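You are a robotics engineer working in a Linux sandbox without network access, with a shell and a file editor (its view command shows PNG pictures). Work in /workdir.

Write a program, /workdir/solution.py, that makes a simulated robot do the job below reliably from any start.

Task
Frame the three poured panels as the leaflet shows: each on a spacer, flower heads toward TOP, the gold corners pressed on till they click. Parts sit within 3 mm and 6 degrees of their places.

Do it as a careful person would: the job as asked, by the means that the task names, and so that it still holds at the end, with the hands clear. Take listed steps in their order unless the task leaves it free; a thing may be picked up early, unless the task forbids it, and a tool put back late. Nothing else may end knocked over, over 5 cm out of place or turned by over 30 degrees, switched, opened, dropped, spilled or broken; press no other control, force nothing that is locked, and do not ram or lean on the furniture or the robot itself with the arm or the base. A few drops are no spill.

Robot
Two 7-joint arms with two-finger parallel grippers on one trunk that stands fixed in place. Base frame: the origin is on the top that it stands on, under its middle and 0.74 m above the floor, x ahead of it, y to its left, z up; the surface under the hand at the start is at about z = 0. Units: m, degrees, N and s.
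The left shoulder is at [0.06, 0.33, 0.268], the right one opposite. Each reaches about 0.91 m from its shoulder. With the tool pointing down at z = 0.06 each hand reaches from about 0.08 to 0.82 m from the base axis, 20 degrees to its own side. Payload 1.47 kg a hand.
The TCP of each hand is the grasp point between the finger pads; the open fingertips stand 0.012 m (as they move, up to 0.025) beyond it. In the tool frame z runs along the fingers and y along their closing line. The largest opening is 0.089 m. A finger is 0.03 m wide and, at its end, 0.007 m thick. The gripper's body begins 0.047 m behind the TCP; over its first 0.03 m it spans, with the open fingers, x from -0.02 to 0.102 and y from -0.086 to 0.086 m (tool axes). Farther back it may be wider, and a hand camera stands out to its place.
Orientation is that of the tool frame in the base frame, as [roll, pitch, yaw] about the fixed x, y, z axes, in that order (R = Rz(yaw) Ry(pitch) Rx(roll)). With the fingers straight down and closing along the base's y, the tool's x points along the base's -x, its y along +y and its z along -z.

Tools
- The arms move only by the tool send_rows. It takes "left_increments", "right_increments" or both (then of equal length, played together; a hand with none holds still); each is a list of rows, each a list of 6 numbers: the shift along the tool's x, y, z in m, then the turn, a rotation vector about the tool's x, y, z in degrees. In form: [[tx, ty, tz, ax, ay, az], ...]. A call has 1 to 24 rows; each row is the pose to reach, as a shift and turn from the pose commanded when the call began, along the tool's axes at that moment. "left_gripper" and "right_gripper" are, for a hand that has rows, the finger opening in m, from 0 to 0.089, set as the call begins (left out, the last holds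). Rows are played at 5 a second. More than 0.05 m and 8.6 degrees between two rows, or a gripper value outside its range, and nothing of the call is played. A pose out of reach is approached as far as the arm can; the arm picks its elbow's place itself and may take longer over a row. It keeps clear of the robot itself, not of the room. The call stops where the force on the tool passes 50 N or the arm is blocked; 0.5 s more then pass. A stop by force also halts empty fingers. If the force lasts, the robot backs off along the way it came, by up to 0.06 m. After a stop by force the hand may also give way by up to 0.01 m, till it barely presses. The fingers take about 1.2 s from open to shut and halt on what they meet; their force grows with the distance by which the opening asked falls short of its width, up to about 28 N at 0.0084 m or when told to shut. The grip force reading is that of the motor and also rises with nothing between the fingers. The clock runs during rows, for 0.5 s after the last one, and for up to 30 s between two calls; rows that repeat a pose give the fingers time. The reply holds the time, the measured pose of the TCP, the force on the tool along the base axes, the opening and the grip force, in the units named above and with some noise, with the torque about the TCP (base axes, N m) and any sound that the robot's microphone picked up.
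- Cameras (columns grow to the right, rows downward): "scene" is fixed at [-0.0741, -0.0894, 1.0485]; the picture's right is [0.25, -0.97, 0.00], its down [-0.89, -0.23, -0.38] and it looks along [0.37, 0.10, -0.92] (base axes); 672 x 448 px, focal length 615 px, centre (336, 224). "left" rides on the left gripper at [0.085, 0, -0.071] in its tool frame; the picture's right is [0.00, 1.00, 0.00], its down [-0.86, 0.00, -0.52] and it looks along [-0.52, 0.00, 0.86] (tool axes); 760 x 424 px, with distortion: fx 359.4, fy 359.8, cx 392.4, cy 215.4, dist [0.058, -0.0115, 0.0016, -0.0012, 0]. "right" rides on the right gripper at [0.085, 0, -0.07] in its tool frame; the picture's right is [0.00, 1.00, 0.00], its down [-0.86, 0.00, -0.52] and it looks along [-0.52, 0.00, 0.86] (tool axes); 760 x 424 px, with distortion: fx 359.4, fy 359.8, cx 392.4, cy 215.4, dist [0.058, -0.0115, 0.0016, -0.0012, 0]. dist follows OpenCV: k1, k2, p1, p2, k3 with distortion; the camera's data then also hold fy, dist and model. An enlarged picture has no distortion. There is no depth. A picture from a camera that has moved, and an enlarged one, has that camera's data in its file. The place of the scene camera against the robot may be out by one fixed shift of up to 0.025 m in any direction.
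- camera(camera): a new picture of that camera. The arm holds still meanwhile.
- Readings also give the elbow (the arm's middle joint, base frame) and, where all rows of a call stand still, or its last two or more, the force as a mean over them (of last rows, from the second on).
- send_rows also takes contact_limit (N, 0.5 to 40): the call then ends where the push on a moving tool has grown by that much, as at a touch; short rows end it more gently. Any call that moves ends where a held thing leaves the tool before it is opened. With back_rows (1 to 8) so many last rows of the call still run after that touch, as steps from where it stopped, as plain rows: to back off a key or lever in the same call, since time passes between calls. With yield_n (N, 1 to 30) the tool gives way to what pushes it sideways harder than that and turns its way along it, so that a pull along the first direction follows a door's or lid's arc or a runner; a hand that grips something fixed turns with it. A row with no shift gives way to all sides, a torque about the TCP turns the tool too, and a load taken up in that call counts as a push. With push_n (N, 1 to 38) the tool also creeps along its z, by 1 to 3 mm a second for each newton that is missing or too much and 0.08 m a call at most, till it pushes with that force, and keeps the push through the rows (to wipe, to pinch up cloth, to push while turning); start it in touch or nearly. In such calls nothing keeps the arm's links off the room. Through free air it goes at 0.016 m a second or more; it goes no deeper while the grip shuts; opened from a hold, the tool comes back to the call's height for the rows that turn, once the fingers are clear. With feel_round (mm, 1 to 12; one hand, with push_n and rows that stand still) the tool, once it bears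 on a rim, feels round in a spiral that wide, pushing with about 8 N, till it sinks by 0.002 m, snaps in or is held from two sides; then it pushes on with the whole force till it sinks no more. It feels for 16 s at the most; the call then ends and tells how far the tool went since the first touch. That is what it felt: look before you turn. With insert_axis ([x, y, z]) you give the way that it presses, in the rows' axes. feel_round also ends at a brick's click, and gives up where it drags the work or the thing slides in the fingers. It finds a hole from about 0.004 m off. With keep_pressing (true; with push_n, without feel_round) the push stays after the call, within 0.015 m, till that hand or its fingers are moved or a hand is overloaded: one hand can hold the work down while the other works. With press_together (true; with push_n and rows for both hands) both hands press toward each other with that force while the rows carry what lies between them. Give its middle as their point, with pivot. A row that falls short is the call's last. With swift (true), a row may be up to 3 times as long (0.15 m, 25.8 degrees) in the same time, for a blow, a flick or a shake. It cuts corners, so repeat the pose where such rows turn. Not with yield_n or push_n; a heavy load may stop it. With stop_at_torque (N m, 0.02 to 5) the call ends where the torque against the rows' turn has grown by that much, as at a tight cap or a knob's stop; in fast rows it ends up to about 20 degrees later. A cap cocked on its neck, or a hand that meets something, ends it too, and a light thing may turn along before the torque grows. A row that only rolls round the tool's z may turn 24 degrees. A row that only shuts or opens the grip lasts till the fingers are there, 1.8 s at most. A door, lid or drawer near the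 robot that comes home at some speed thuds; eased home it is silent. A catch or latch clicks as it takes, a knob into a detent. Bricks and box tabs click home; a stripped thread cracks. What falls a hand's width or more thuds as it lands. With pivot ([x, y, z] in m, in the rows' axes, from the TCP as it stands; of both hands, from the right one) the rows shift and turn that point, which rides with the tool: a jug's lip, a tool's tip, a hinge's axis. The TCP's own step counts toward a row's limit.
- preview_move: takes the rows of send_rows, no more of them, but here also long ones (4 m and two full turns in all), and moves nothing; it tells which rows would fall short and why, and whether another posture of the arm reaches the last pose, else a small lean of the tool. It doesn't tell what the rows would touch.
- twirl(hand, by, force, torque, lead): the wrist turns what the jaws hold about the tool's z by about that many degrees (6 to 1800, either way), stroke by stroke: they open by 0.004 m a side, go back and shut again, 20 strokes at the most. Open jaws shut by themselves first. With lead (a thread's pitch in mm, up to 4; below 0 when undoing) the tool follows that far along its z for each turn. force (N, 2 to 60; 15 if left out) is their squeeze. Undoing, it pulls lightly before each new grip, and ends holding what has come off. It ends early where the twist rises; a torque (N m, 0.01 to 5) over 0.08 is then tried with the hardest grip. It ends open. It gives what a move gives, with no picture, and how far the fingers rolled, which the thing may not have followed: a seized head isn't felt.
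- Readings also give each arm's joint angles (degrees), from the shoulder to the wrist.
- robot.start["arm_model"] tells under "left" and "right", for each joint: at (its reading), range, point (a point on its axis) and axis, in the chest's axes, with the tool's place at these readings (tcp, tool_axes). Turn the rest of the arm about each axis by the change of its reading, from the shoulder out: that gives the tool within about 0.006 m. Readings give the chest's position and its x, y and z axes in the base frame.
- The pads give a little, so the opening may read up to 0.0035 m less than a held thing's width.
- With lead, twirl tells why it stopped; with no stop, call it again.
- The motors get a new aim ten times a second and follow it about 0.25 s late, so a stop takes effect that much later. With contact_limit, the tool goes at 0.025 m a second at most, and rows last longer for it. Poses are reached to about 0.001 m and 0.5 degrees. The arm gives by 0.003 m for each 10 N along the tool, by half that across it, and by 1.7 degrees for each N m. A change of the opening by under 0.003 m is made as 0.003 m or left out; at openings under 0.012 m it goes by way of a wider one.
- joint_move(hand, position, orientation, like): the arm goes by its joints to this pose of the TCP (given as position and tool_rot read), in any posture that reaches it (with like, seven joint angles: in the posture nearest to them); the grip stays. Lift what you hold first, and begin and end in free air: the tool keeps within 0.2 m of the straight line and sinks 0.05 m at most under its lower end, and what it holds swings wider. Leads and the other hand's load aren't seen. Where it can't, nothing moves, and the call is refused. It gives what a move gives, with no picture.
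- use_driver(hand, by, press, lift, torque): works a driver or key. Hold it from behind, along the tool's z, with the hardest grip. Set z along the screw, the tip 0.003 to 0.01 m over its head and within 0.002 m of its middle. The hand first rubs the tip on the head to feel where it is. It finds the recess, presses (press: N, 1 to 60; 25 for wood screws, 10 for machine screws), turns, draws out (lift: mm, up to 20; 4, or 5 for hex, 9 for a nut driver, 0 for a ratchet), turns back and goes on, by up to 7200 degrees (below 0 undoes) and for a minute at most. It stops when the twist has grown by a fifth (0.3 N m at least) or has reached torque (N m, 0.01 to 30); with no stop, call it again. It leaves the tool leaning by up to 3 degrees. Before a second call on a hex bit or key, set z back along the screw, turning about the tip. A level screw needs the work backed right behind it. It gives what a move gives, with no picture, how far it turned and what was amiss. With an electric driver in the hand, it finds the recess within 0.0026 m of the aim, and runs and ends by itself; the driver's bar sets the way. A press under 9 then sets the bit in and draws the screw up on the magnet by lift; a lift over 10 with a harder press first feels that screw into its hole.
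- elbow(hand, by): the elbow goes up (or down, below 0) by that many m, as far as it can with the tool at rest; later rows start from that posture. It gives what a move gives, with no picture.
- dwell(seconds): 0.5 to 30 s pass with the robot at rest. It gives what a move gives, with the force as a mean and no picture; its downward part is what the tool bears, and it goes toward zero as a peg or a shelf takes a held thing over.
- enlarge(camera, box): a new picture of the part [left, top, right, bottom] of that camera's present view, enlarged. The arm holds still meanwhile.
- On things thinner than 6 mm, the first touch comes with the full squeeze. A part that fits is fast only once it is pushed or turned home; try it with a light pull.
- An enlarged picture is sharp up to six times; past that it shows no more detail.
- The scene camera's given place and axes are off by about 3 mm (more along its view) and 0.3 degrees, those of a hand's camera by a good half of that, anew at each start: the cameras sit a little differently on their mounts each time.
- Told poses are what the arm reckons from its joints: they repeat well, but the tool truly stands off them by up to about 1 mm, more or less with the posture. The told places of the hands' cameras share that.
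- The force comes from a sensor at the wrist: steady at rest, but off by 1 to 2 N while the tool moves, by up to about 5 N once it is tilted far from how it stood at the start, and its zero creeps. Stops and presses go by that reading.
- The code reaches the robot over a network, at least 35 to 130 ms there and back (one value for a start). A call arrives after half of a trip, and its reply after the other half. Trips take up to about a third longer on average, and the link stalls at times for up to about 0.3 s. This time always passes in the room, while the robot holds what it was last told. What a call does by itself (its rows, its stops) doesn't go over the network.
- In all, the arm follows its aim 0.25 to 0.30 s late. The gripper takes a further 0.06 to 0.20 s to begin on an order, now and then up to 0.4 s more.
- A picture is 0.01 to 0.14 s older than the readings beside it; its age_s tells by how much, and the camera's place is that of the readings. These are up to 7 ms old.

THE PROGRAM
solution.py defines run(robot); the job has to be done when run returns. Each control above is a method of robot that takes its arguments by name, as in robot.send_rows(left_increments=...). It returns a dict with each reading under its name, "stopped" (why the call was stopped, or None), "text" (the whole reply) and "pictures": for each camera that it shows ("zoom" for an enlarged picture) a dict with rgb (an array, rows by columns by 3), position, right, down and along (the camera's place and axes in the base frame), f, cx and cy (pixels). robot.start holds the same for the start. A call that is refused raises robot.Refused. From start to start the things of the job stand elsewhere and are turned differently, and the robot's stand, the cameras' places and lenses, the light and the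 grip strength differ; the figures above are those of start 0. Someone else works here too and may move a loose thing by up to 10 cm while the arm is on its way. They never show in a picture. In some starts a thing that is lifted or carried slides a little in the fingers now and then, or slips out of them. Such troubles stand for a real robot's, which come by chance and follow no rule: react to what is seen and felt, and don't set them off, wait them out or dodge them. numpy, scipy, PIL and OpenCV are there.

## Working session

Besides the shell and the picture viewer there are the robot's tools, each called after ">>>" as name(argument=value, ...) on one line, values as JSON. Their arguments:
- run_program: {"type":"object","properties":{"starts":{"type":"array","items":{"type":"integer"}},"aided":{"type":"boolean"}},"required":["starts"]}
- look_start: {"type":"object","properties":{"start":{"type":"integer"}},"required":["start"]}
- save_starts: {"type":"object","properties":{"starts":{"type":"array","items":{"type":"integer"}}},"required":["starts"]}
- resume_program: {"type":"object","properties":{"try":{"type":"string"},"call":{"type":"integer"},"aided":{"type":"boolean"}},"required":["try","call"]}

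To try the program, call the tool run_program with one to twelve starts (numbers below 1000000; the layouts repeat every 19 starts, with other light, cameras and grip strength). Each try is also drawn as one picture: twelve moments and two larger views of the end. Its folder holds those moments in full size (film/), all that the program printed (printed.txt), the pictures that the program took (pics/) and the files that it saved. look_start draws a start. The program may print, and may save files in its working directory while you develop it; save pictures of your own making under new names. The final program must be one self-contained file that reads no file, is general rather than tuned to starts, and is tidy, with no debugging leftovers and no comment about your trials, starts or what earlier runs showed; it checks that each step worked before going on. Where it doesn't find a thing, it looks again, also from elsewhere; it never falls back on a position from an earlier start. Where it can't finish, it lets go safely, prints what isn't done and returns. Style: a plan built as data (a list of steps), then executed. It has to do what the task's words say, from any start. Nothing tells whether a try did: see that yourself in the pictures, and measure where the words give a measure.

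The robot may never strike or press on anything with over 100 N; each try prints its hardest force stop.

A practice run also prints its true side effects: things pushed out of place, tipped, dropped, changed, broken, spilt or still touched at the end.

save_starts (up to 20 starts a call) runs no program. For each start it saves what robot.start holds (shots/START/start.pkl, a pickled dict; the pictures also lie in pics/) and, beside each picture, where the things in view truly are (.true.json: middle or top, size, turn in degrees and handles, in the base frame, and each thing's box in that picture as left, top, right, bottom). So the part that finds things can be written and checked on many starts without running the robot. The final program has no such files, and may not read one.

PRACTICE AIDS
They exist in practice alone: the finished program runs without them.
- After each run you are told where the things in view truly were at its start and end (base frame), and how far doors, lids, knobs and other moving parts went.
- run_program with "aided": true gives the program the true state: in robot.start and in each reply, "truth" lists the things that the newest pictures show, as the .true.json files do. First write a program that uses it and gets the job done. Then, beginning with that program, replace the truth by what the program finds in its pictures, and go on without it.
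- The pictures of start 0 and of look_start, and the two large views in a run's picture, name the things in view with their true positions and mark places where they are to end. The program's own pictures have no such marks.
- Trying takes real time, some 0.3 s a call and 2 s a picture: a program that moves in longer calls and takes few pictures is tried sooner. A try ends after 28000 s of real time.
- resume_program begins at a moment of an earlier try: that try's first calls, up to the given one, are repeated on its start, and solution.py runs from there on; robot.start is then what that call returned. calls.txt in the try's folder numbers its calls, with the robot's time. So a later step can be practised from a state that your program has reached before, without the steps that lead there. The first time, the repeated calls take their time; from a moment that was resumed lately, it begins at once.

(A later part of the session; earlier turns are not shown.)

```bash
cd /workdir; cat src/10_head.py src/20_geom.py src/30_view.py
```

```text
"""Frames the triptych as its leaflet shows.

Lengths are in metres and angles in degrees. A pose is a 4x4 matrix. A stance is
the tool's [x, y, z, heading, lean, roll]: at heading 0 the hand camera is on the
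robot's side of the fingers, and a positive lean raises it.
"""
import re
from collections import Counter
from dataclasses import dataclass, replace
from itertools import product

import cv2
import numpy as np
from scipy.optimize import least_squares
from scipy.spatial.transform import Rotation


# ------------------------------------------------------------------ the kit

@dataclass(frozen=True, eq=False)
class Kind:
    """A kind of part. Its own frame has x along it and the origin amid its underside."""
    name: str
    size: tuple
    tint: str         # the colour map that shows it
    seat: float       # height of its underside when it is home
    entry: float      # height of its underside when it meets what guides it
    bite: float       # how far the fingertips reach down its sides
    hold: float = 0   # how far from its middle it is taken, so that the camera sees an end


BOARD_SIZE = (0.274, 0.216, 0.012)
EDGE_X, EDGE_Y, PITCH = 0.1235, 0.095, 0.071
PEG_TOP, FRAME_TOP = 0.023, 0.046
TOP_MARK = ((-0.016, 0.016), (0.067, 0.083), (0,))
SIGNS = list(product((-1, 1), repeat=2))
FRAME_PEGS = [(i * x, j * y) for i, j in SIGNS
              for x, y in ((EDGE_X, EDGE_Y), (0.080, EDGE_Y), (EDGE_X, 0.055))]
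SPACER_PEGS = list(product((-PITCH, 0, PITCH), (-0.040, 0.040)))
TRAY_FLOOR = 0.004

SPACER = Kind("spacer", (0.112, 0.034, 0.014), "warm", 0.012, PEG_TOP, 0.010)
BLUE, TEAL, PURPLE = PANELS = [
    Kind(f"{tint} panel", (0.140, 0.055, 0.016), tint, 0.020, 0.026, 0.011)
    for tint in ("blue", "teal", "purple")]
CORNER = Kind("corner", (0.024, 0.024, 0.034), "gold", 0.012, PEG_TOP, 0.019)
INVERTED = replace(CORNER)
LYING = replace(CORNER, size=(0.034, 0.024, 0.024), bite=0.015)
CROSSWISE = replace(LYING, size=(0.024, 0.035, 0.024))
LONG = Kind("long moulding", (0.222, 0.018, 0.024), "warm", 0.012, FRAME_TOP, 0.014, 0.040)
SHORT = replace(LONG, name="short moulding", size=(0.165, 0.018, 0.024), hold=0.014)
MOULDINGS = [LONG, SHORT]
KINDS = [SPACER, *PANELS, CORNER, LYING, *MOULDINGS]


@dataclass(frozen=True)
class Step:
    """One part and its place on the board, whose y points to TOP."""
    kind: Kind
    x: float
    y: float
    yaw: float


PLAN = (
    [Step(SPACER, x, 0, 90) for x in (-PITCH, 0, PITCH)]
    + [Step(BLUE, -PITCH, 0, 90), Step(TEAL, 0, 0, 90), Step(PURPLE, PITCH, 0, 90)]
    + [Step(CORNER, i * EDGE_X, j * EDGE_Y, 0) for i, j in SIGNS]
    + [Step(LONG, 0, y, 0) for y in (EDGE_Y, -EDGE_Y)]
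    + [Step(SHORT, x, 0, 90) for x in (-EDGE_X, EDGE_X)]
)


# ----------------------------------------------------------------- geometry

FINGERS_DOWN = np.diag([-1.0, 1, -1, 1])
inv = np.linalg.inv
norm = np.linalg.norm


def frame(position=(0, 0, 0), yaw=0.0, pitch=0.0, roll=0.0):
    pose = np.eye(4)
    pose[:3, :3] = Rotation.from_euler("xyz", [roll, pitch, yaw], degrees=True).as_matrix()
    pose[:3, 3] = position
    return pose


def nudge(twist):
    """The pose for a shift and a rotation vector."""
    pose = np.eye(4)
    pose[:3, :3] = cv2.Rodrigues(np.radians(twist[3:]))[0]
    pose[:3, 3] = twist[:3]
    return pose


def twist_of(pose):
    return np.r_[pose[:3, 3], Rotation.from_matrix(pose[:3, :3]).as_rotvec(degrees=True)]


def apply(pose, points):
    return np.asarray(points, float) @ pose[:3, :3].T + pose[:3, 3]


def yaw_of(pose):
    return np.degrees(np.arctan2(-pose[0, 1], pose[1, 1]))


def wrap(angle, period=360):
    return (angle + period / 2) % period - period / 2


def stance_at(x, y, z, heading, lean=0):
    return np.array([x, y, z, heading, lean, 0], float)


def shifted(stance, x, y, z=0):
    return stance + (x, y, z, 0, 0, 0)


def lifted(stance, by):
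    return shifted(stance, 0, 0, by)


def tool_pose(stance):
    return frame(stance[:3], *stance[3:]) @ FINGERS_DOWN


def stance_of(pose):
    turn = Rotation.from_matrix((pose @ FINGERS_DOWN)[:3, :3])
    return np.r_[pose[:3, 3], turn.as_euler("ZYX", degrees=True)]


def box(*spans):
    return np.array(list(product(*spans)), float)


def block(size):
    """The corners of a box that stands on the origin."""
    return box((-size[0] / 2, size[0] / 2), (-size[1] / 2, size[1] / 2), (0, size[2]))


def bevelled(size, bevel=0.0006):
    """The same box with its edges taken off."""
    corners = block(size)
    inward = bevel * np.sign(corners.mean(0) - corners)
    return np.vstack([corners + inward * (1 - axis) for axis in np.eye(3)])


def peg(x, y, radius, top):
    angles = np.linspace(0, 2 * np.pi, 16, endpoint=False)
    rings = ((radius, BOARD_SIZE[2]), (radius, top - 0.002), (radius - 0.001, top))
    return np.array([(x + r * np.cos(a), y + r * np.sin(a), z) for r, z in rings for a in angles])


def fingertip(opening):
    """How far the fingertips stand beyond the TCP; they swing on links."""
    return np.sqrt(0.055 ** 2 - (opening / 2 - 0.009) ** 2) - 0.030


def finger_spans(opening):
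    """Pads, knuckles and links as boxes in the tool frame."""
    tip, spans = fingertip(opening), []
    for side in (-1, 1):
        for half, inner, outer, back, front in ((0.015, 0, 0.008, 0.018, 0),
                                                (0.015, 0, 0.014, 0.040, 0.018),
                                                (0.018, 0, 0.030, 0.060, 0.040),
                                                (0.020, 0, 0.042, 0.095, 0.060)):
            spans.append(((-half, half),
                          (side * (opening / 2 + inner), side * (opening / 2 + outer)),
                          (tip - back, tip - front)))
    return spans


# ----------------------------------------------------------------- pictures

def ramp(value, low, high):
    return np.clip((value - low) / (high - low), 0, 1)


def table_colour(rgb):
    """The colour of the bright, nearly grey pixels."""
    pixels = rgb[::4, ::4].reshape(-1, 3).astype(float)
    light = pixels.mean(1)
    grey = pixels.min(1) > 0.72 * pixels.max(1)
    chosen = pixels[grey & (light >= np.percentile(light[grey], 70))]
    return np.median(chosen, 0)


def sample(image, uv):
    """Bilinear samples at pixel places given as rows by columns by 2."""
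    uv = uv.astype(np.float32)
    return cv2.remap(image, uv[..., 0], uv[..., 1], cv2.INTER_LINEAR)


class View:
    """One hand camera picture with its colour maps and what hides parts of it."""

    def __init__(self, picture, told_mount, mount_fix, white, opening):
        self.told = camera_pose(picture)
        self.tool = self.told @ inv(told_mount)
        self.correct(mount_fix)
        self.focal = np.array([picture["f"], picture.get("fy", picture["f"])])
        self.centre = np.array([picture["cx"], picture["cy"]])
        self.distortion = np.array(picture.get("dist", np.zeros(5)), float)
        self.rgb = (picture["rgb"] / (255 * white / white.mean())).astype(np.float32)
        self.tints = self.colour_maps(table_colour(picture["rgb"]).mean() / 255)
        self.free = np.ones(self.rgb.shape[:2], np.float32)
        self.free = self.without([apply(self.tool, box(*s)) for s in finger_spans(opening)], 9)

    def correct(self, mount_fix):
        self.camera = self.told @ mount_fix
        self.eye = self.camera[:3, 3]

    def colour_maps(self, level):
        smooth = cv2.GaussianBlur(self.rgb, (0, 0), 0.8)
        hue, saturation, value = cv2.split(cv2.cvtColor(smooth, cv2.COLOR_RGB2HSV))

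        def band(low, high, soft):
            return ramp(hue, low - soft, low + soft) * ramp(hue, high + soft, high - soft)

        vivid = ramp(saturation, 0.22, 0.36)
        warm = band(12, 80, 6) * ramp(saturation, 0.08, 0.20)
        gold = warm * ramp(hue, 36.5, 40) * ramp(saturation + (hue - 42) * 0.014, 0.42, 0.54)
        dark = ramp(value / level, 0.62, 0.48) * ramp(saturation, 0.35, 0.22)
        return {"warm": warm, "gold": gold, "dark": dark,
                "teal": band(165, 204, 4) * vivid, "blue": band(209, 243, 4) * vivid,
                "purple": band(247, 300, 4) * vivid, "light": value / np.float32(level),
                "white": ramp(value / level, 0.55, 0.8) * ramp(saturation, 0.13, 0.08)}

    def project(self, points):
        local = (points - self.eye) @ self.camera[:3, :3]
        flat = local[..., :2] / np.maximum(local[..., 2:], 0.01)
        x, y = flat[..., 0], flat[..., 1]
        k1, k2, p1, p2, k3 = self.distortion
        r2 = np.minimum(x * x + y * y, 2.5)
        gain = 1 + r2 * (k1 + r2 * (k2 + r2 * k3))
        bent = np.stack([x * gain + 2 * p1 * x * y + p2 * (r2 + 2 * x * x),
                         y * gain + 2 * p2 * x * y + p1 * (r2 + 2 * y * y)], -1)
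        return self.centre + self.focal * bent

    def silhouette(self, solid):
        """The indices of a convex solid's corners along its outline."""
        local = (solid - self.eye) @ self.camera[:3, :3]
        flat = local[:, :2] / np.maximum(local[:, 2:], 0.01)
        return cv2.convexHull((flat * 1000).astype(np.float32), returnPoints=False).ravel()

    def without(self, solids, margin):
        """The mask of free pixels, less those that the solids cover."""
        covered = np.zeros(self.free.shape, np.uint8)
        for solid in solids:
            ring = solid[self.silhouette(solid)]
            border = np.linspace(ring, np.roll(ring, -1, 0), 8, endpoint=False, axis=1)
            pixels = self.project(border.reshape(-1, 3)).clip(-5000, 5000)
            cv2.fillPoly(covered, [pixels.round().astype(np.int32)], 1)
        return self.free * (1 - cv2.dilate(covered, np.ones((margin, margin), np.uint8)))

    def mean(self, tint, points):
        """The mean of a colour map over those of the points that are in sight."""
        uv = self.project(points)[None]
        seen = sample(self.free, uv)
        return float((sample(self.tints[tint], uv) * seen).sum() / max(seen.sum(), 1))

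    def sees(self, points):
        """The share of the points that are in sight."""
        return float(sample(self.free, self.project(points)[None]).mean())


def camera_pose(picture):
    pose = np.eye(4)
    axes = np.column_stack([picture["right"], picture["down"], picture["along"]])
    pose[:3, :3] = Rotation.from_matrix(axes).as_matrix()
    pose[:3, 3] = picture["position"]
    return pose


@dataclass
class Edges:
    """Points on a model's outline, and where the picture shows them."""
    points: np.ndarray
    normals: np.ndarray
    pixels: np.ndarray
    weights: np.ndarray

    def errors(self, view, pose):
        return ((view.project(apply(pose, self.points)) - self.pixels) * self.normals).sum(1)


def outline(view, solid, pose, spacing):
    """Points along a convex solid's outline, with their outward normals in the picture."""
    ring = solid[view.silhouette(apply(pose, solid))]
    ends = np.roll(ring, -1, 0)
    lengths = norm(view.project(apply(pose, ends)) - view.project(apply(pose, ring)), axis=1)
    reach = np.r_[0, np.cumsum(np.minimum(lengths, 1500))]
    along = np.arange(spacing / 2, reach[-1], spacing)
    edge = np.searchsorted(reach, along, "right") - 1
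    share = (along - reach[edge]) / (reach[edge + 1] - reach[edge])
    points = ring[edge] + (ends - ring)[edge] * share[:, None]
    here = view.project(apply(pose, points))
    tangents = view.project(apply(pose, points + (ends - ring)[edge] * 1e-3)) - here
    tangents /= norm(tangents, axis=1, keepdims=True) + 1e-12
    return points, tangents[:, ::-1] * (1, -1)


def find_edges(view, shapes, pose, reach, free):
    """Looks across each outline for where its colour ends.

    A shape is (convex solid, colour map, weight). The colour maps lead from afar;
    within a reach of 3 pixels the sharpest change of colour settles the place.
    """
    found = [(np.zeros((0, 3)), np.zeros((0, 2)), np.zeros((0, 2)), np.zeros(0))]
    offsets = np.arange(-reach - 4, reach + 4.1, 0.5)
    middle = offsets[8:-8]
    for solid, tint, weight in shapes:
        points, normals = outline(view, solid, pose, 4)
        if not len(points):
            continue
        here = view.project(apply(pose, points))
        lines = here[:, None] + normals[:, None] * offsets[:, None]
        aside = normals[:, None, ::-1] * (1, -1)
        inside = cv2.blur(sample(view.tints[tint], lines), (7, 1))
        clear = cv2.erode(sample(free, lines), np.ones((1, 15), np.uint8))[:, 8:-8] > 0.99
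        drop = (inside[:, 3:-13] - inside[:, 13:-3]) * clear
        score = drop
        if reach <= 3:
            colour = sum(sample(view.rgb, lines + k * aside) for k in (-1, 0, 1))
            score = norm(colour[:, 7:-9] - colour[:, 9:-7], axis=2) * (drop > 0.2)
        score = score * np.exp(-0.3 * (middle / reach) ** 2 * (reach > 3))
        rows, best = np.arange(len(points)), score.argmax(1).clip(1, len(middle) - 2)
        before, peak, after = (score[rows, best + k] for k in (-1, 0, 1))
        shift = 0.25 * (before - after) / np.minimum(before - 2 * peak + after, -1e-6)
        seen = clear[:, len(middle) // 2]
        good = (drop[rows, best] > 0.25) & (peak >= np.maximum(before, after))
        place = here + normals * (middle[best] + shift.clip(-0.25, 0.25))[:, None]
        found.append([a[seen] for a in (points, normals, place, weight * good)])
    return Edges(*(np.concatenate(column) for column in zip(*found)))


@dataclass
class Fit:
    pose: np.ndarray
    edges: Edges
    count: int    # outline points that lie on an edge in the picture
    share: float  # their share of those in sight


def fit(view, shapes, pose, slack, reaches=(24, 14, 8, 5, 3, 3), hidden=()):
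    """Lays a model's outline on the picture.

    slack tells how far it may well be off along and about its own axes.
    """
    free = view.without(hidden, 5) if len(hidden) else view.free
    slack = np.array(slack, float)
    loose = np.diag(slack)[:, slack > 0]
    guess = np.zeros(loose.shape[1])
    for reach in reaches:
        edges = find_edges(view, shapes, pose @ nudge(loose @ guess), reach, free)
        for _ in range(4):
            errors = edges.errors(view, pose @ nudge(loose @ guess))
            slopes = np.column_stack([
                (edges.errors(view, pose @ nudge(loose @ (guess + 0.01 * unit))) - errors) / 0.01
                for unit in np.eye(len(guess))])
            weights = 0.5 * edges.weights / (1 + (errors / (0.25 * reach)) ** 2)
            weighted = slopes.T * weights
            guess -= np.linalg.solve(weighted @ slopes + np.eye(len(guess)),
                                     weighted @ errors + guess)
    pose = pose @ nudge(loose @ guess)
    count = int(((np.abs(edges.errors(view, pose)) < 1.5) & (edges.weights > 0)).sum())
    return Fit(pose, edges, count, count / max(len(edges.weights), 1))
```

```bash
cd /workdir; cat src/40_find.py src/50_hand.py
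```

```text
# ------------------------------------------------------------ finding things

CELL = 0.002
GRID = np.stack(np.meshgrid(np.arange(0.05, 0.62, CELL), np.arange(-0.90, 0.72, CELL),
                            indexing="ij"), -1)


def overhead(views, tints, heights):
    """Where things of these colours stand, as a map over GRID, and where that is known.

    A cell counts only as far as the colour shows above it at every height,
    which takes the perspective out.
    """
    total, weights = np.zeros((2, *GRID.shape[:2]), np.float32)
    for view in views:
        colour = np.max([view.tints[tint] for tint in tints], 0)
        places = [view.project(np.dstack([GRID, np.full(total.shape, z)])) for z in heights]
        steepness = 1 / (1 + ((GRID - view.eye[:2]) ** 2).sum(2) / view.eye[2] ** 2)
        weight = steepness ** 6 * np.min([sample(view.free, uv) for uv in places], 0)
        total += weight * np.min([sample(colour, uv) for uv in places], 0)
        weights += weight
    return total / (weights + 1e-9), weights > 1e-4


def cover(points):
    """The cells of GRID within the points' hull."""
    cells = (np.asarray(points)[:, :2] - GRID[0, 0]) / CELL
    hull = cv2.convexHull((cells[:, ::-1] * 16).astype(np.int32))
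    return cv2.fillConvexPoly(np.zeros(GRID.shape[:2], np.uint8), hull, 1, shift=4) > 0


def stencil(size, yaw, rim=0.005):
    """A kernel that scores a rectangle's inside against a rim on each of its sides."""
    reach = int((np.hypot(*size[:2]) / 2 + 2 * rim) / CELL)
    x, y = np.mgrid[-reach:reach + 1, -reach:reach + 1] * CELL
    cos, sin = np.cos(np.radians(yaw)), np.sin(np.radians(yaw))
    along, across = x * cos + y * sin, y * cos - x * sin

    def patch(middle, half):
        area = (ramp(half[0] - np.abs(along - middle[0]), -CELL / 2, CELL / 2)
                * ramp(half[1] - np.abs(across - middle[1]), -CELL / 2, CELL / 2))
        return area / area.sum()

    a, b, out = size[0] / 2, size[1] / 2, CELL + rim / 2
    rims = sum(patch((s * (a + out), 0), (rim / 2, b)) + patch((0, s * (b + out)), (a, rim / 2))
               for s in (-1, 1))
    return (patch((0, 0), (a, b)) - rims / 4).astype(np.float32)


def rectangles(ground, size, least):
    """Places where a rectangle of this size lies on the map, as (score, x, y, yaw)."""
    if ground.max() < least:
        return []
    left, top, width, height = cv2.boundingRect((ground >= least).astype(np.uint8))
    window = np.s_[max(top - 8, 0):top + height + 8, max(left - 8, 0):left + width + 8]
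    yaws = np.linspace(0, 180, int(18 + 300 * size[0]), endpoint=False)
    scores = np.array([cv2.filter2D(ground[window], -1, stencil(size, yaw),
                                    borderType=cv2.BORDER_CONSTANT) for yaw in yaws])
    best = scores.max(0)
    peaks = np.argwhere((best >= least) & (best == cv2.dilate(best, np.ones((7, 7)))))
    return [(best[i, j], *GRID[window][i, j], yaws[scores[:, i, j].argmax()]) for i, j in peaks]


@dataclass(eq=False)
class Part:
    kind: Kind
    pose: np.ndarray

    @property
    def solid(self):
        return apply(self.pose, block(self.kind.size))

    @property
    def girdle(self):
        """Points all round its sides."""
        ring = block(self.kind.size)[[0, 2, 6, 4]] + (0, 0, self.kind.size[2] / 2)
        return apply(self.pose, np.linspace(ring, np.roll(ring, 1, 0), 12).reshape(-1, 3))

    def distance(self, other):
        return norm(self.pose[:2, 3] - other.pose[:2, 3])

    def gap(self, points):
        """How far the nearest of the points stays outside it."""
        half = np.array(self.kind.size) / 2
        return (np.abs(apply(inv(self.pose), points) - (0, 0, half[2])) - half).max(1).min()


def disc(width):
    return cv2.getStructuringElement(cv2.MORPH_ELLIPSE, (int(width / CELL) | 1,) * 2)


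def without_cloth(views):
    """The cells that aren't part of something gold-coloured and far larger than a corner."""
    gold, _ = overhead(views, ["gold"], (0.010,))
    _, labels, stats, _ = cv2.connectedComponentsWithStats((gold > 0.4).astype(np.uint8))
    large = 1 + np.flatnonzero(stats[1:, cv2.CC_STAT_AREA] * CELL ** 2 > 0.008)
    cloth = cv2.dilate(np.isin(labels, large).astype(np.uint8), disc(0.024))
    return cv2.morphologyEx(cloth, cv2.MORPH_CLOSE, disc(0.05)) == 0


def find_parts(views, kinds, known=()):
    """The loose parts in these pictures, the surest first. Known parts are left out."""
    taken = np.zeros(GRID.shape[:2], np.uint8)
    for part in known:
        taken |= cover(part.solid) & (part.kind not in PANELS)
    allowed = without_cloth(views) & (cv2.dilate(taken, disc(0.006)) == 0)
    found = []
    for kind in kinds:
        ground, _ = overhead(views, [kind.tint], (0.005, min(kind.size[2], 0.024) - 0.002))
        if kind in PANELS:
            ground = cv2.morphologyEx(ground, cv2.MORPH_CLOSE, disc(0.026))
        else:
            ground *= allowed
        places = sorted(rectangles(ground, kind.size, 0.6), reverse=True)
        found += [(score, Part(kind, frame((x, y, TRAY_FLOOR), yaw)))
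                  for score, x, y, yaw in (places[:1] if kind in PANELS else places)]
    parts = []
    for _, part in sorted(found, key=lambda item: -item[0]):
        cells = cover(part.solid)
        if part.kind in PANELS or taken[cells].mean() < 0.3:
            parts.append(part)
            taken |= cells & (part.kind not in PANELS)
    return parts


def find_board(views, last=None):
    """The board's rough pose, with y toward the word TOP; None if it isn't in sight.

    Once parts may hide the word, the last pose tells which way round it lies.
    """
    if last is None:
        ground, _ = overhead(views, ["dark"], (BOARD_SIZE[2],))
        found = rectangles(ground, BOARD_SIZE, 0.65)
    else:
        tints = ["dark", "warm"] + [panel.tint for panel in PANELS]
        ground, _ = overhead(views, tints, (BOARD_SIZE[2],))
        ground *= norm(GRID - last[:2, 3], axis=2) < 0.35
        found = rectangles(cv2.morphologyEx(ground, cv2.MORPH_CLOSE, disc(0.014)), BOARD_SIZE, 0.5)
    if not found:
        return None
    _, x, y, yaw = max(found)
    poses = [frame((x, y, 0), yaw + turn) for turn in (0, 180)]
    if last is None:
        return min(poses, key=lambda pose: ground[cover(apply(pose, box(*TOP_MARK)))].mean())
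    return max(poses, key=lambda pose: pose[:3, 0] @ last[:3, 0])


def shape_of(kind):
    return [(bevelled(kind.size), kind.tint, 1)]


PEG_SHAPES = ([(peg(*place, 0.0029, 0.0235), "warm", 1) for place in FRAME_PEGS]
              + [(peg(*place, 0.0027, 0.0222), "warm", 1) for place in SPACER_PEGS])
RIM_SHAPES = [(block(BOARD_SIZE), "dark", 0.25)]


def fit_board(view, pose, hidden=(), slack=(0.003, 0.003, 0, 0, 0, 0.5)):
    """Fits the board, or gives None. The pegs lead, since shadows blur the outline from afar."""
    pegs = fit(view, PEG_SHAPES, pose, slack, (12, 8, 5, 3), hidden)
    if len(pegs.edges.weights) >= 10 and pegs.share < 0.5:
        return None
    return fit(view, PEG_SHAPES + RIM_SHAPES, pegs.pose, slack, (3, 3), hidden)


def fit_held(view, load):
    """Fits the part between the fingers, which may have slid along the pads."""
    kinds, pitch = [load.kind], 3
    if load.kind.name == CORNER.name:  # in shade its sides look brown
        kinds, pitch = [load.kind, replace(load.kind, tint="warm")], 0.3
    fits = [fit(view, shape_of(kind), view.tool @ load.pose, (0.004, 0.0005, 0.004, 0, pitch, 0.3))
            for kind in kinds]
    return max(fits, key=lambda found: found.count)


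def settle(view, part):
    """Fits a part seen from straight above, at each height and in each way that it may lie."""
    ways, pitch = [(part.kind, 0)], 3
    if part.kind.name == CORNER.name:
        ways, pitch = [(CORNER, 0), (LYING, 0), (LYING, 90)], 0
    middle, fits = apply(part.pose, (0, 0, part.kind.size[2] / 2)) - view.eye, []
    for (kind, turn), height in product(ways, (TRAY_FLOOR, 0.016, 0.030, 0.044)):
        x, y, _ = view.eye + middle * (height + kind.size[2] / 2 - view.eye[2]) / middle[2]
        found = fit(view, shape_of(kind), frame((x, y, height), yaw_of(part.pose) + turn),
                    (0.005, 0.005, 0.003, 0, pitch, 8), (10, 7, 5, 3, 3))
        fits.append((found.share - 3 * height, Part(kind, found.pose)))
    share, part = max(fits, key=lambda item: item[0])
    if part.pose[2, 3] < 0.010 and abs(part.pose[2, 0]) < 0.07:
        part.pose = frame((*part.pose[:2, 3], TRAY_FLOOR), yaw_of(part.pose))
    if part.kind in PANELS and crown(view, part) < 0:
        part.pose = part.pose @ frame(yaw=180)
    if part.kind is CORNER and hollow(view, part.pose @ frame((0, 0, CORNER.size[2]))) > 0.6:
        part.kind = INVERTED
    return part, share


def crown(view, panel):
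    """How far along the panel the white crown of its flower lies."""
    along, across = np.meshgrid(np.linspace(-0.066, 0.066, 67), np.linspace(-0.025, 0.025, 26))
    face = np.dstack([along, across, np.full(along.shape, panel.kind.size[2])])
    uv = view.project(apply(panel.pose, face))
    white = sample(view.rgb, uv).min(2) * sample(view.free, uv)
    sheen = white[[0, 1, -2, -1]].mean(0)
    return along[0, (np.maximum(white - sheen, 0) ** 2).mean(0).argmax()]


def hollow(view, face):
    """How much darker a corner's face is in its middle; the face's pose has z as its normal."""
    angles = np.linspace(0, 2 * np.pi, 24, endpoint=False)
    circle = np.c_[np.cos(angles), np.sin(angles), 0 * angles]

    def darkness(middle):
        spot, ring = (view.mean("light", apply(face, middle + r * circle)) for r in (0.0015, 0.0055))
        return 1 - spot / max(ring, 0.01)

    offsets = np.arange(-0.004, 0.0041, 0.001)
    return max(darkness(middle) for middle in box(offsets, offsets, (0,)))
# -------------------------------------------------------------------- hands

WIDE_OPEN = 0.089
CARRY_HEIGHT = 0.11
SHOULDER_HEIGHT = 0.268
WRIST = (0, 0, -0.247)  # in the tool frame
# With the elbow up: how far the tool is from the shoulder, and joints 2, 4 and 6 for that.
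POSTURES = np.array([(0.18, -65, 178, 66), (0.27, -33, 164, 49), (0.36, -14, 149, 45),
                     (0.55, 21, 106, 53), (0.64, 40, 77, 64), (0.71, 62, 39, 79)])
POSTS = np.array([(0.06, 0.33), (0.02, 0), (0.06, -0.33)])  # the robot's columns and its mast
LEAFLET_LEAN = 0.73  # the leaflet stands at the back and leans away by this much
BODY = np.vstack([box((-0.02, 0.04), (-0.06, 0.06), (-0.047,)), box((0.11,), (-0.03, 0.03), (-0.055,)),
                  box((-0.015, 0.015), (-0.03, 0.03), (0.025,))])


class Trouble(Exception):
    """Something went amiss, and the step has to be begun anew."""


def route(start, goal):
    """The stances to a goal: up first, down last, and long ways and turns made in the open."""
    leave, arrive = start.copy(), goal.copy()
    leave[2], arrive[2] = max(start[2], CARRY_HEIGHT), max(goal[2], CARRY_HEIGHT)
    if abs(start[3] - goal[3]) < 30 and norm(start[:2] - goal[:2]) < 0.15:
        return [leave, arrive, goal]
    turn_from, turn_to = leave.copy(), arrive.copy()
    for stance in (turn_from, turn_to):
        stance[0], stance[4:] = np.clip(stance[0], 0.30, 0.35), 0
    return [leave, turn_from, turn_to, arrive, goal]


class Hand:
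    """One arm with its gripper and camera."""

    def __init__(self, robot, side):
        self.robot, self.side = robot, side
        self.sign = 1 if side == "left" else -1
        self.shoulder = np.array([0.06, 0.33 * self.sign])
        self.sounds = []
        self.read(robot.start)
        self.aim = self.pose
        self.mount = inv(self.pose) @ camera_pose(robot.start["pictures"][side])
        self.mount_fix = np.eye(4)
        self.white = None
        self.load = None    # the part that it holds, placed in the tool frame
        self.origin = None  # the stance at which it took that part
        self.failed = []    # stances that didn't work

    def read(self, reply):
        roll, pitch, yaw = reply[f"{self.side}_tool_rot"]
        self.pose = frame(reply[f"{self.side}_position"], yaw, pitch, roll)
        self.wrist = reply[f"{self.side}_joint angles"][6]
        self.opening = reply[f"{self.side}_grip_width"]
        self.stopped = reply.get("stopped")
        self.sounds += re.findall(r"\b(snap|click|pop)\b", reply.get("text", "").partition("heard:")[2])

    def outward(self, stance):
        """The heading at which the wrist is amid its range."""
        x, y = stance[:2] - self.shoulder
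        return 180 + np.degrees(np.arctan2(y, x))

    def unwound(self, stance, near=None):
        """The same stance, with the heading that the wrist gets to it by."""
        stance = np.array(stance, float)
        near = self.outward(stance) if near is None else near
        stance[3] = near + wrap(stance[3] - near)
        return stance

    @property
    def stance(self):
        stance = stance_of(self.aim)
        return self.unwound(stance, self.outward(stance) + self.sign * self.wrist)

    def in_steps(self, stances, shift, turn):
        steps, last = [], self.stance
        for stance in stances:
            change = stance - last
            count = int(np.ceil(max(norm(change[:3]) / shift, norm(change[3:]) / turn) - 1e-3))
            steps += [last + change * (k + 1) / count for k in range(count)]
            last = stance
        return steps or [last]

    def rows(self, stances):
        rows, last = [], np.zeros(3)
        for stance in stances:
            twist = twist_of(inv(self.aim) @ tool_pose(stance))
            other_way = twist[3:] * (1 - 360 / max(norm(twist[3:]), 1e-9))
            last = min(twist[3:], other_way, key=lambda turn: norm(turn - last))
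            rows.append([*map(float, twist[:3]), *map(float, last)])
        return {f"{self.side}_increments": rows}

    def preview(self, stances):
        return self.robot.preview_move(**self.rows(stances))["text"]

    def can_stand(self, stance):
        """Whether any posture of the arm reaches the stance."""
        text = self.preview([self.unwound(stance)])
        return "fall short" not in text or "another posture" in text

    def send(self, steps, opening=None, **options):
        if opening is not None:
            options[f"{self.side}_gripper"] = float(opening)
        self.read(self.robot.send_rows(**self.rows(steps), **options))
        goal = tool_pose(steps[-1])
        error = twist_of(inv(goal) @ self.pose)
        arrived = not self.stopped and norm(error[:3]) < 0.005 and norm(error[3:]) < 2.5
        self.aim = goal @ nudge(error / 2) if arrived else self.pose
        return arrived

    def go(self, stance, shift=0.04, **options):
        """Goes straight to a stance nearby; False if it was stopped or fell short."""
        stance = self.unwound(stance, self.stance[3])
        for _ in range(2):
            steps = self.in_steps([stance], shift, 8)
            steps.append(steps[-1])
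            arrived = all(self.send(steps[k:k + 24], **options) for k in range(0, len(steps), 24))
            if arrived or self.stopped:
                break
        return arrived

    def swing(self, stance):
        """Goes to a stance by the joints, which keeps the arm from winding itself up."""
        outward, pose = self.outward(stance), tool_pose(stance)
        reach = norm(stance[:2] - self.shoulder)
        second, fourth, sixth = (np.interp(reach, POSTURES[:, 0], p) for p in POSTURES.T[1:])
        like = [self.sign * (180 - outward), second, 0, fourth, 0, sixth,
                self.sign * (stance[3] - outward)]
        angles = Rotation.from_matrix(pose[:3, :3]).as_euler("xyz", degrees=True)
        try:
            self.read(self.robot.joint_move(hand=self.side, position=pose[:3, 3].tolist(),
                                            orientation=angles.tolist(),
                                            like=[float(angle) for angle in like]))
        except self.robot.Refused:
            self.stopped = None
            return False
        self.aim = self.pose if self.stopped else pose
        return not self.stopped

    def travel(self, stance, opening=None):
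        """Goes to a stance anywhere; False if it can't be reached."""
        *way, goal = route(self.stance, self.unwound(stance))
        if self.stance[2] < CARRY_HEIGHT - 0.01 and not self.go(way[0]):
            return False
        if opening is not None and abs(opening - self.opening) > 0.003:
            self.set_opening(opening)
        for step in self.in_steps(way[1:], 0.25, 360):
            if not self.swing(self.unwound(step)) and self.stopped:
                return False
        if norm(twist_of(inv(self.aim) @ tool_pose(way[-1])) * (100, 100, 100, 1, 1, 1)) > 1:
            straight = self.in_steps([self.unwound(way[-1], self.stance[3])], 0.1, 20)
            if "fall short" in self.preview(straight) or not self.go(way[-1]):
                return False
        return goal[2] >= CARRY_HEIGHT or self.go(goal)

    def carrying(self, pose):
        """The stance that has the held part at this pose."""
        return self.unwound(stance_of(pose @ inv(self.load.pose)), self.stance[3])

    def rise(self, height=CARRY_HEIGHT):
        stance = self.stance
        stance[2] = max(stance[2], height)
        return self.go(stance)

    def set_opening(self, opening):
        self.read(self.robot.send_rows(**{f"{self.side}_increments": [[0] * 6],
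                                          f"{self.side}_gripper": float(opening)}))

    def picture(self):
        return self.robot.camera(camera=self.side)["pictures"][self.side]

    def view(self, picture=None):
        return View(picture or self.picture(), self.mount, self.mount_fix, self.white, self.opening)

    def park(self):
        stance = stance_at(0.26, 0.62 * self.sign, 0.22, 90 * self.sign)
        return norm(self.pose[:3, 3] - stance[:3]) < 0.02 or self.travel(stance)

    def strain(self, stance):
        """How awkward a stance is: far off, cramped, at the wrist's end or near the leaflet."""
        pose = tool_pose(stance)
        arm = apply(pose, WRIST) - (*self.shoulder, SHOULDER_HEIGHT)
        reach = norm(arm)
        twist = abs(wrap(stance[3] - self.outward(stance)))
        body = apply(pose, BODY)
        leaflet = (body[:, 0] - LEAFLET_LEAN * body[:, 2]).max()
        post = norm(body[:, None, :2] - POSTS, axis=2).min()
        failures = sum(norm(old[:2] - stance[:2]) < 0.008 and norm(wrap(old[3:] - stance[3:])) < 12
                       for old in self.failed)
        return ((reach / 0.6) ** 4 + 12 * ramp(reach, 0.68, 0.74)
                + 8 * ramp(reach, 0.21, 0.19) + ramp(norm(arm[:2]), 0.27, 0.17)
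                + 0.3 * (twist / 180) ** 2 + ramp(twist, 160, 178)
                + 3 * ramp(leaflet, 0.46, 0.56) + 4 * ramp(post, 0.11, 0.04) + 3 * failures)
```

```bash
cd /workdir; sed -n 1,330p src/60_job.py
```

```text
# -------------------------------------------------------------------- grips

TIP_LEANS = (60, -30)  # the hand leans from one to the other to tip a corner over
QUARTERS = (0, 90, 180, 270)
LEANS = (0, 15, -15, 30, -25)
LEAST_ROOM = 0.0015    # beside the shut fingers
LEAST_BITE = 0.005


def pinch(pose, lean, width):
    """The stance that has the middle of its fingertips at the pose's origin."""
    return stance_of(pose @ frame(pitch=lean) @ frame((0, 0, fingertip(width))) @ FINGERS_DOWN)


def tip_drop(lean):
    """How far a leaning fingertip's edge hangs below its middle."""
    return 0.015 * abs(np.sin(np.radians(lean)))


def turns_of(part):
    return QUARTERS if part.kind.name == CORNER.name else QUARTERS[::2]


@dataclass(frozen=True)
class Way:
    """A way to carry a part: the hand, its turns to the part and to the place, and the grip."""
    hand: Hand
    first: int
    second: int
    shift: float
    lean: float

    def held(self, part):
        """The part with its x along the hand's heading."""
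        kind = CROSSWISE if part.kind is LYING and self.first % 180 else part.kind
        return Part(kind, part.pose @ frame(yaw=self.first))

    def grasp(self, part):
        kind = part.kind
        tips = (-kind.hold - self.shift, 0, kind.size[2] - kind.bite + tip_drop(self.lean))
        return pinch(part.pose @ frame(tips), self.lean, kind.size[1])

    def room(self, part, others):
        """The gap between other parts and the shut fingers, which thicken toward the hand."""
        held = self.held(part)
        width = held.kind.size[1]
        fingers = [(x, side * (width / 2 + share * (0.007 + 0.4 * up)), fingertip(width) - up)
                   for x, side, share, up in product((-0.015, 0, 0.015), (-1, 1), (0.3, 1),
                                                     np.arange(0, 0.025, 0.005))]
        points = apply(tool_pose(self.grasp(held)), fingers)
        return min([other.gap(points) for other in others if other.distance(part) < 0.25], default=1)


@dataclass(frozen=True, eq=False)
class Option:
    """The stances that a hand must reach to do a thing, and what else speaks against it."""
    hand: Hand
    stances: tuple
    drawback: float
    plan: object = None

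    @property
    def cost(self):
        return self.drawback + sum(map(self.hand.strain, self.stances))


def lookout(part, turn):
    """The stance whose camera has the whole of a part straight below, between open fingers."""
    pose, size = frame(part.pose[:3, 3], yaw_of(part.pose) + turn), part.kind.size
    x, y, z = apply(pose, (0.056 - max(size[turn % 180 > 0] / 2 - 0.055, 0), 0, 0))
    return stance_at(x, y, max(z, TRAY_FLOOR) + 0.106 + 0.16 * size[0], yaw_of(pose), 20)


def on_top(part, turn, lean):
    """The stance with the shut fingertips, or their lower edge, amid a part's top."""
    back = 0.015 * np.cos(np.radians(lean)) * np.sign(lean)
    tips = frame(yaw=turn) @ frame((-back, 0, part.kind.size[2] + tip_drop(lean)))
    return pinch(part.pose @ tips, lean, 0)


def tipping(part, leans):
    """The stances that take a corner at one lean and set it down at the other, and how far it goes."""
    length, width, height = part.kind.size
    first, second = (tip_drop(lean) + 0.004 for lean in leans)
    along = np.sign(leans[0]) * (second - length / 2)
    take, put = (pinch(part.pose @ frame((along, 0, up)), lean, width)
                 for up, lean in zip((first, second), leans))
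    return take, put, along + np.sign(leans[0]) * (first - height / 2)


def take(hand, part, stance, opening):
    """Takes hold of a part. Fingers that meet something on the way down grip higher, if they can."""
    if not hand.travel(lifted(stance, 0.045), opening=opening):
        hand.failed.append(stance)
        raise Trouble(f"the {hand.side} hand can't get to the {part.kind.name}")
    hand.go(stance, contact_limit=6)
    if hand.pose[2, 3] - stance[2] > part.kind.bite - LEAST_BITE:
        hand.failed.append(stance)
        note("bump", hand, hand.pose[:3, 3] - stance[:3], hand.stopped)
        raise Trouble(f"the fingers can't get round the {part.kind.name}")
    hand.set_opening(0)
    if abs(hand.opening - part.kind.size[1]) > 0.003:
        note("grip", hand)
        hand.set_opening(max(opening, min(hand.opening + 0.008, WIDE_OPEN)))
        raise Trouble(f"the fingers missed the {part.kind.name}")
    x, _, z, _, pitch, _ = stance_of(inv(hand.pose) @ part.pose)
    hand.load = Part(part.kind, frame((x, 0, z), pitch=pitch) @ FINGERS_DOWN)
    hand.origin = stance_of(hand.pose)


def check_grip(hand):
    if hand.opening < hand.load.kind.size[1] - 0.004:
        name, hand.load = hand.load.kind.name, None
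        raise Trouble(f"the {name} slipped out of the fingers")


def follow_load(hand, view):
    """Brings the held part's place in the fingers up to date."""
    found = fit_held(view, hand.load)
    note("hover", hand, view, found)
    if found.share < 0.55:
        raise Trouble(f"the {hand.load.kind.name} isn't held as it should be")
    hand.load.pose = inv(view.tool) @ found.pose


def carry(hand, stance):
    arrived = hand.travel(stance)
    check_grip(hand)
    if not arrived:
        hand.failed.append(stance)
        raise Trouble(f"the {hand.side} arm can't carry the {hand.load.kind.name} there")


def release(hand, gap):
    hand.set_opening(hand.opening + gap)
    hand.load = None
    hand.rise()


def set_down(hand, stance):
    """Lowers the held part till it stands, and lets go."""
    if hand.go(lifted(stance, 0.012), contact_limit=6):
        hand.go(lifted(stance, -0.008), contact_limit=4, shift=0.002)
    note("set", hand, hand.pose[:3, 3] - stance[:3])
    release(hand, 0.008)


def enter_frame(hand, place):
    """Brings a moulding down between its two corners.

    There is hardly any play, so its far end goes in first and is held against that
    corner while the near end follows.
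    """
    kind = hand.load.kind
    length = kind.size[0]
    for along, far, near, shift in ((-0.003, 0.010, 0.022, 0.02), (-0.003, -0.007, 0.005, 0.004),
                                    (0.0003, -0.007, 0.005, 0.002), (0.0015, -0.007, -0.006, 0.002),
                                    (0.0002, -0.009, -0.009, 0.002)):
        far_end = frame((length / 2 + along, 0, kind.entry + far - kind.seat),
                        pitch=np.degrees((near - far) / length))
        hand.go(hand.carrying(place @ far_end @ frame((-length / 2, 0, 0))), shift, contact_limit=8)
        note("enter", hand, place)


def insert(hand, place):
    """Lowers the held part onto its pegs or its spacer; True if it went down all the way."""
    kind, home = hand.load.kind, hand.carrying(place)
    if kind in MOULDINGS:
        enter_frame(hand, place)
    else:
        hand.go(lifted(home, kind.entry + 0.005 - kind.seat), contact_limit=6)
    hand.go(lifted(home, -0.003), 0.002, contact_limit=5)
    note("down", hand, home)
    for radius in (0.001, 0.002, 0.003):
        left = hand.pose[2, 3] - home[2]
        if not 0.0025 < left < 0.0135:
            break
        circle = [(radius * np.cos(a), radius * np.sin(a)) for a in np.arange(12) * np.pi / 5]
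        hand.send([shifted(home, x, y, left) for x, y in circle + [(0, 0)] * 3], push_n=5)
        note("circle", hand, home)
    check_grip(hand)
    return hand.pose[2, 3] - home[2] < 0.003


def press(hand, top, forces):
    """Presses with each force in turn till something clicks; gives the height felt, above top."""
    heard = len(hand.sounds)
    for force in forces:
        if hand.go(lifted(top, 0.004), contact_limit=5):
            hand.go(lifted(top, -0.016), 0.001, contact_limit=force)
        note("press", hand, top)
        if hand.sounds[heard:]:
            break
    height = hand.pose[2, 3] - top[2]
    hand.rise()
    return height


# ------------------------------------------------------------------ the job

SURVEY = {"right": (-0.705, -0.525, -0.345, -0.165), "left": (0.485, 0.305, 0.125)}
HOVER = 0.072  # height of a held part's underside while it and its place are measured
TRIES = 10     # for each step
FRAME = Kind("frame", (*BOARD_SIZE[:2], FRAME_TOP), "dark", 0, 0, 0)


class Job:
    """What is known of the table, and the work on it."""

    def __init__(self, robot):
        self.hands = [Hand(robot, side) for side in SURVEY]
        self.uncalibrated = list(self.hands)
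        self.board = None
        self.loose = []
        self.put_in = []        # the steps whose part has been left in its place
        self.done = []          # those of them that have passed their check
        self.spare_room = None  # where the spacers and panels lay; corners are stood up there

    def place_of(self, step):
        return self.board @ frame((step.x, step.y, step.kind.seat), step.yaw)

    @property
    def in_sight(self):
        """The steps put in, but for spacers that a panel covers."""
        covered = [step.x for step in self.put_in if step.kind in PANELS]
        return [step for step in self.put_in if not (step.kind is SPACER and step.x in covered)]

    @property
    def placed(self):
        return [Part(step.kind, self.place_of(step)) for step in self.in_sight]

    def others(self, part):
        return [other for other in self.loose if other is not part] + self.placed

    # ---- reaching

    def clear_for(self, hand):
        for other in self.hands:
            if other is not hand and not other.park():
                raise Trouble(f"the {other.side} arm can't get out of the way")

    def easiest(self, options, purpose):
        """The easiest option that is in reach."""
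        for _ in range(16):
            option = min(options, key=lambda option: option.cost)
            hand = option.hand
            self.clear_for(hand)
            beyond = [stance for stance in option.stances
                      if hand.strain(stance) > 1 and not hand.can_stand(stance)]
            if not beyond:
                return option
            hand.failed += beyond
        raise Trouble(f"no arm can {purpose}")

    def visit(self, options, opening, purpose):
        """Goes to the first stance of the easiest option that the arm finds a way to."""
        for _ in range(4):
            option = self.easiest(options, purpose)
            if option.hand.travel(option.stances[0], opening):
                return option
            note("visit", option.hand, purpose, option.stances[0])
            option.hand.failed.append(option.stances[0])
        raise Trouble(f"no arm can {purpose}")

    def look_at(self, part, wanted_hand, wanted_turn):
        """A view straight down on a part, if possible from the hand and the turn wanted."""
        options = [Option(hand, (lookout(part, turn),),
                          2 * (hand is not wanted_hand) + abs(wrap(turn - wanted_turn, 180)) / 90
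                          + (turn != wanted_turn) / 2)
                   for hand, turn in product(self.hands, QUARTERS)]
        return self.visit(options, WIDE_OPEN, f"get above the {part.kind.name}").hand.view()

    def above(self, part, wanted_hand):
        """Brings shut fingertips above a part; gives the hand and the stance that touches it."""
        options = []
        for hand, turn, lean in product(self.hands, QUARTERS, LEANS):
            top = on_top(part, turn, lean)
            drawback = abs(lean) / 8 + (hand is not wanted_hand)
            drawback += abs(wrap(top[3] - hand.stance[3])) / 360
            options.append(Option(hand, (lifted(top, 0.02), top), drawback))
        option = self.visit(options, 0, f"touch the {part.kind.name}")
        return option.hand, option.stances[1]

    # ---- looking

    def survey(self):
        """Looks the whole table over for the board and the loose parts."""
        views = []
        for hand in self.hands:
            self.clear_for(hand)
            pictures = [hand.picture() for y in SURVEY[hand.side]
                        if hand.travel(stance_at(0.3, y, 0.26, 90 * hand.sign, 20), WIDE_OPEN)]
            if pictures and hand.white is None:
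                hand.white = np.median([table_colour(p["rgb"]) for p in pictures], 0)
            views += [hand.view(picture) for picture in pictures]
        board = find_board(views, self.board if self.put_in else None)
        if board is None:
            raise Trouble("the board isn't in sight")
        if self.uncalibrated:
            self.board = board
            while self.uncalibrated:
                self.calibrate(self.uncalibrated[-1])
                self.uncalibrated.pop()
        else:
            self.view_board([board, self.board])
        wanted = [step.kind.name for step in PLAN if step not in self.put_in]
        self.loose = find_parts(views, [kind for kind in KINDS if kind.name in wanted], self.placed)
        flat = [part.pose[:2, 3] for part in self.loose if part.kind in (SPACER, *PANELS)]
        if flat and self.spare_room is None:
            self.spare_room = (np.min(flat, 0) + np.max(flat, 0)) / 2
        note("survey", hand, self)

    def calibrate(self, hand):
        """Finds how the camera truly sits on the hand, from the board seen from three sides."""
        self.clear_for(hand)
        middle = self.board[:2, 3]
        views = [hand.view() for turn in (-120, 0, 120)
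                 if hand.travel(stance_at(*middle, 0.19, hand.outward(middle) + turn, 20))]
        fits = [fit_board(view, self.board, slack=(0.005, 0.005, 0.003, 0.3, 0.3, 2))
                for view in views]
        if None in fits:
            raise Trouble("the board's pegs don't show where they should")

        def moved(values):
            return self.board @ frame((*values[6:8], 0), values[8])

        def errors(values):
            for view in views:
                view.correct(nudge(values[:6]))
            return np.concatenate(
```

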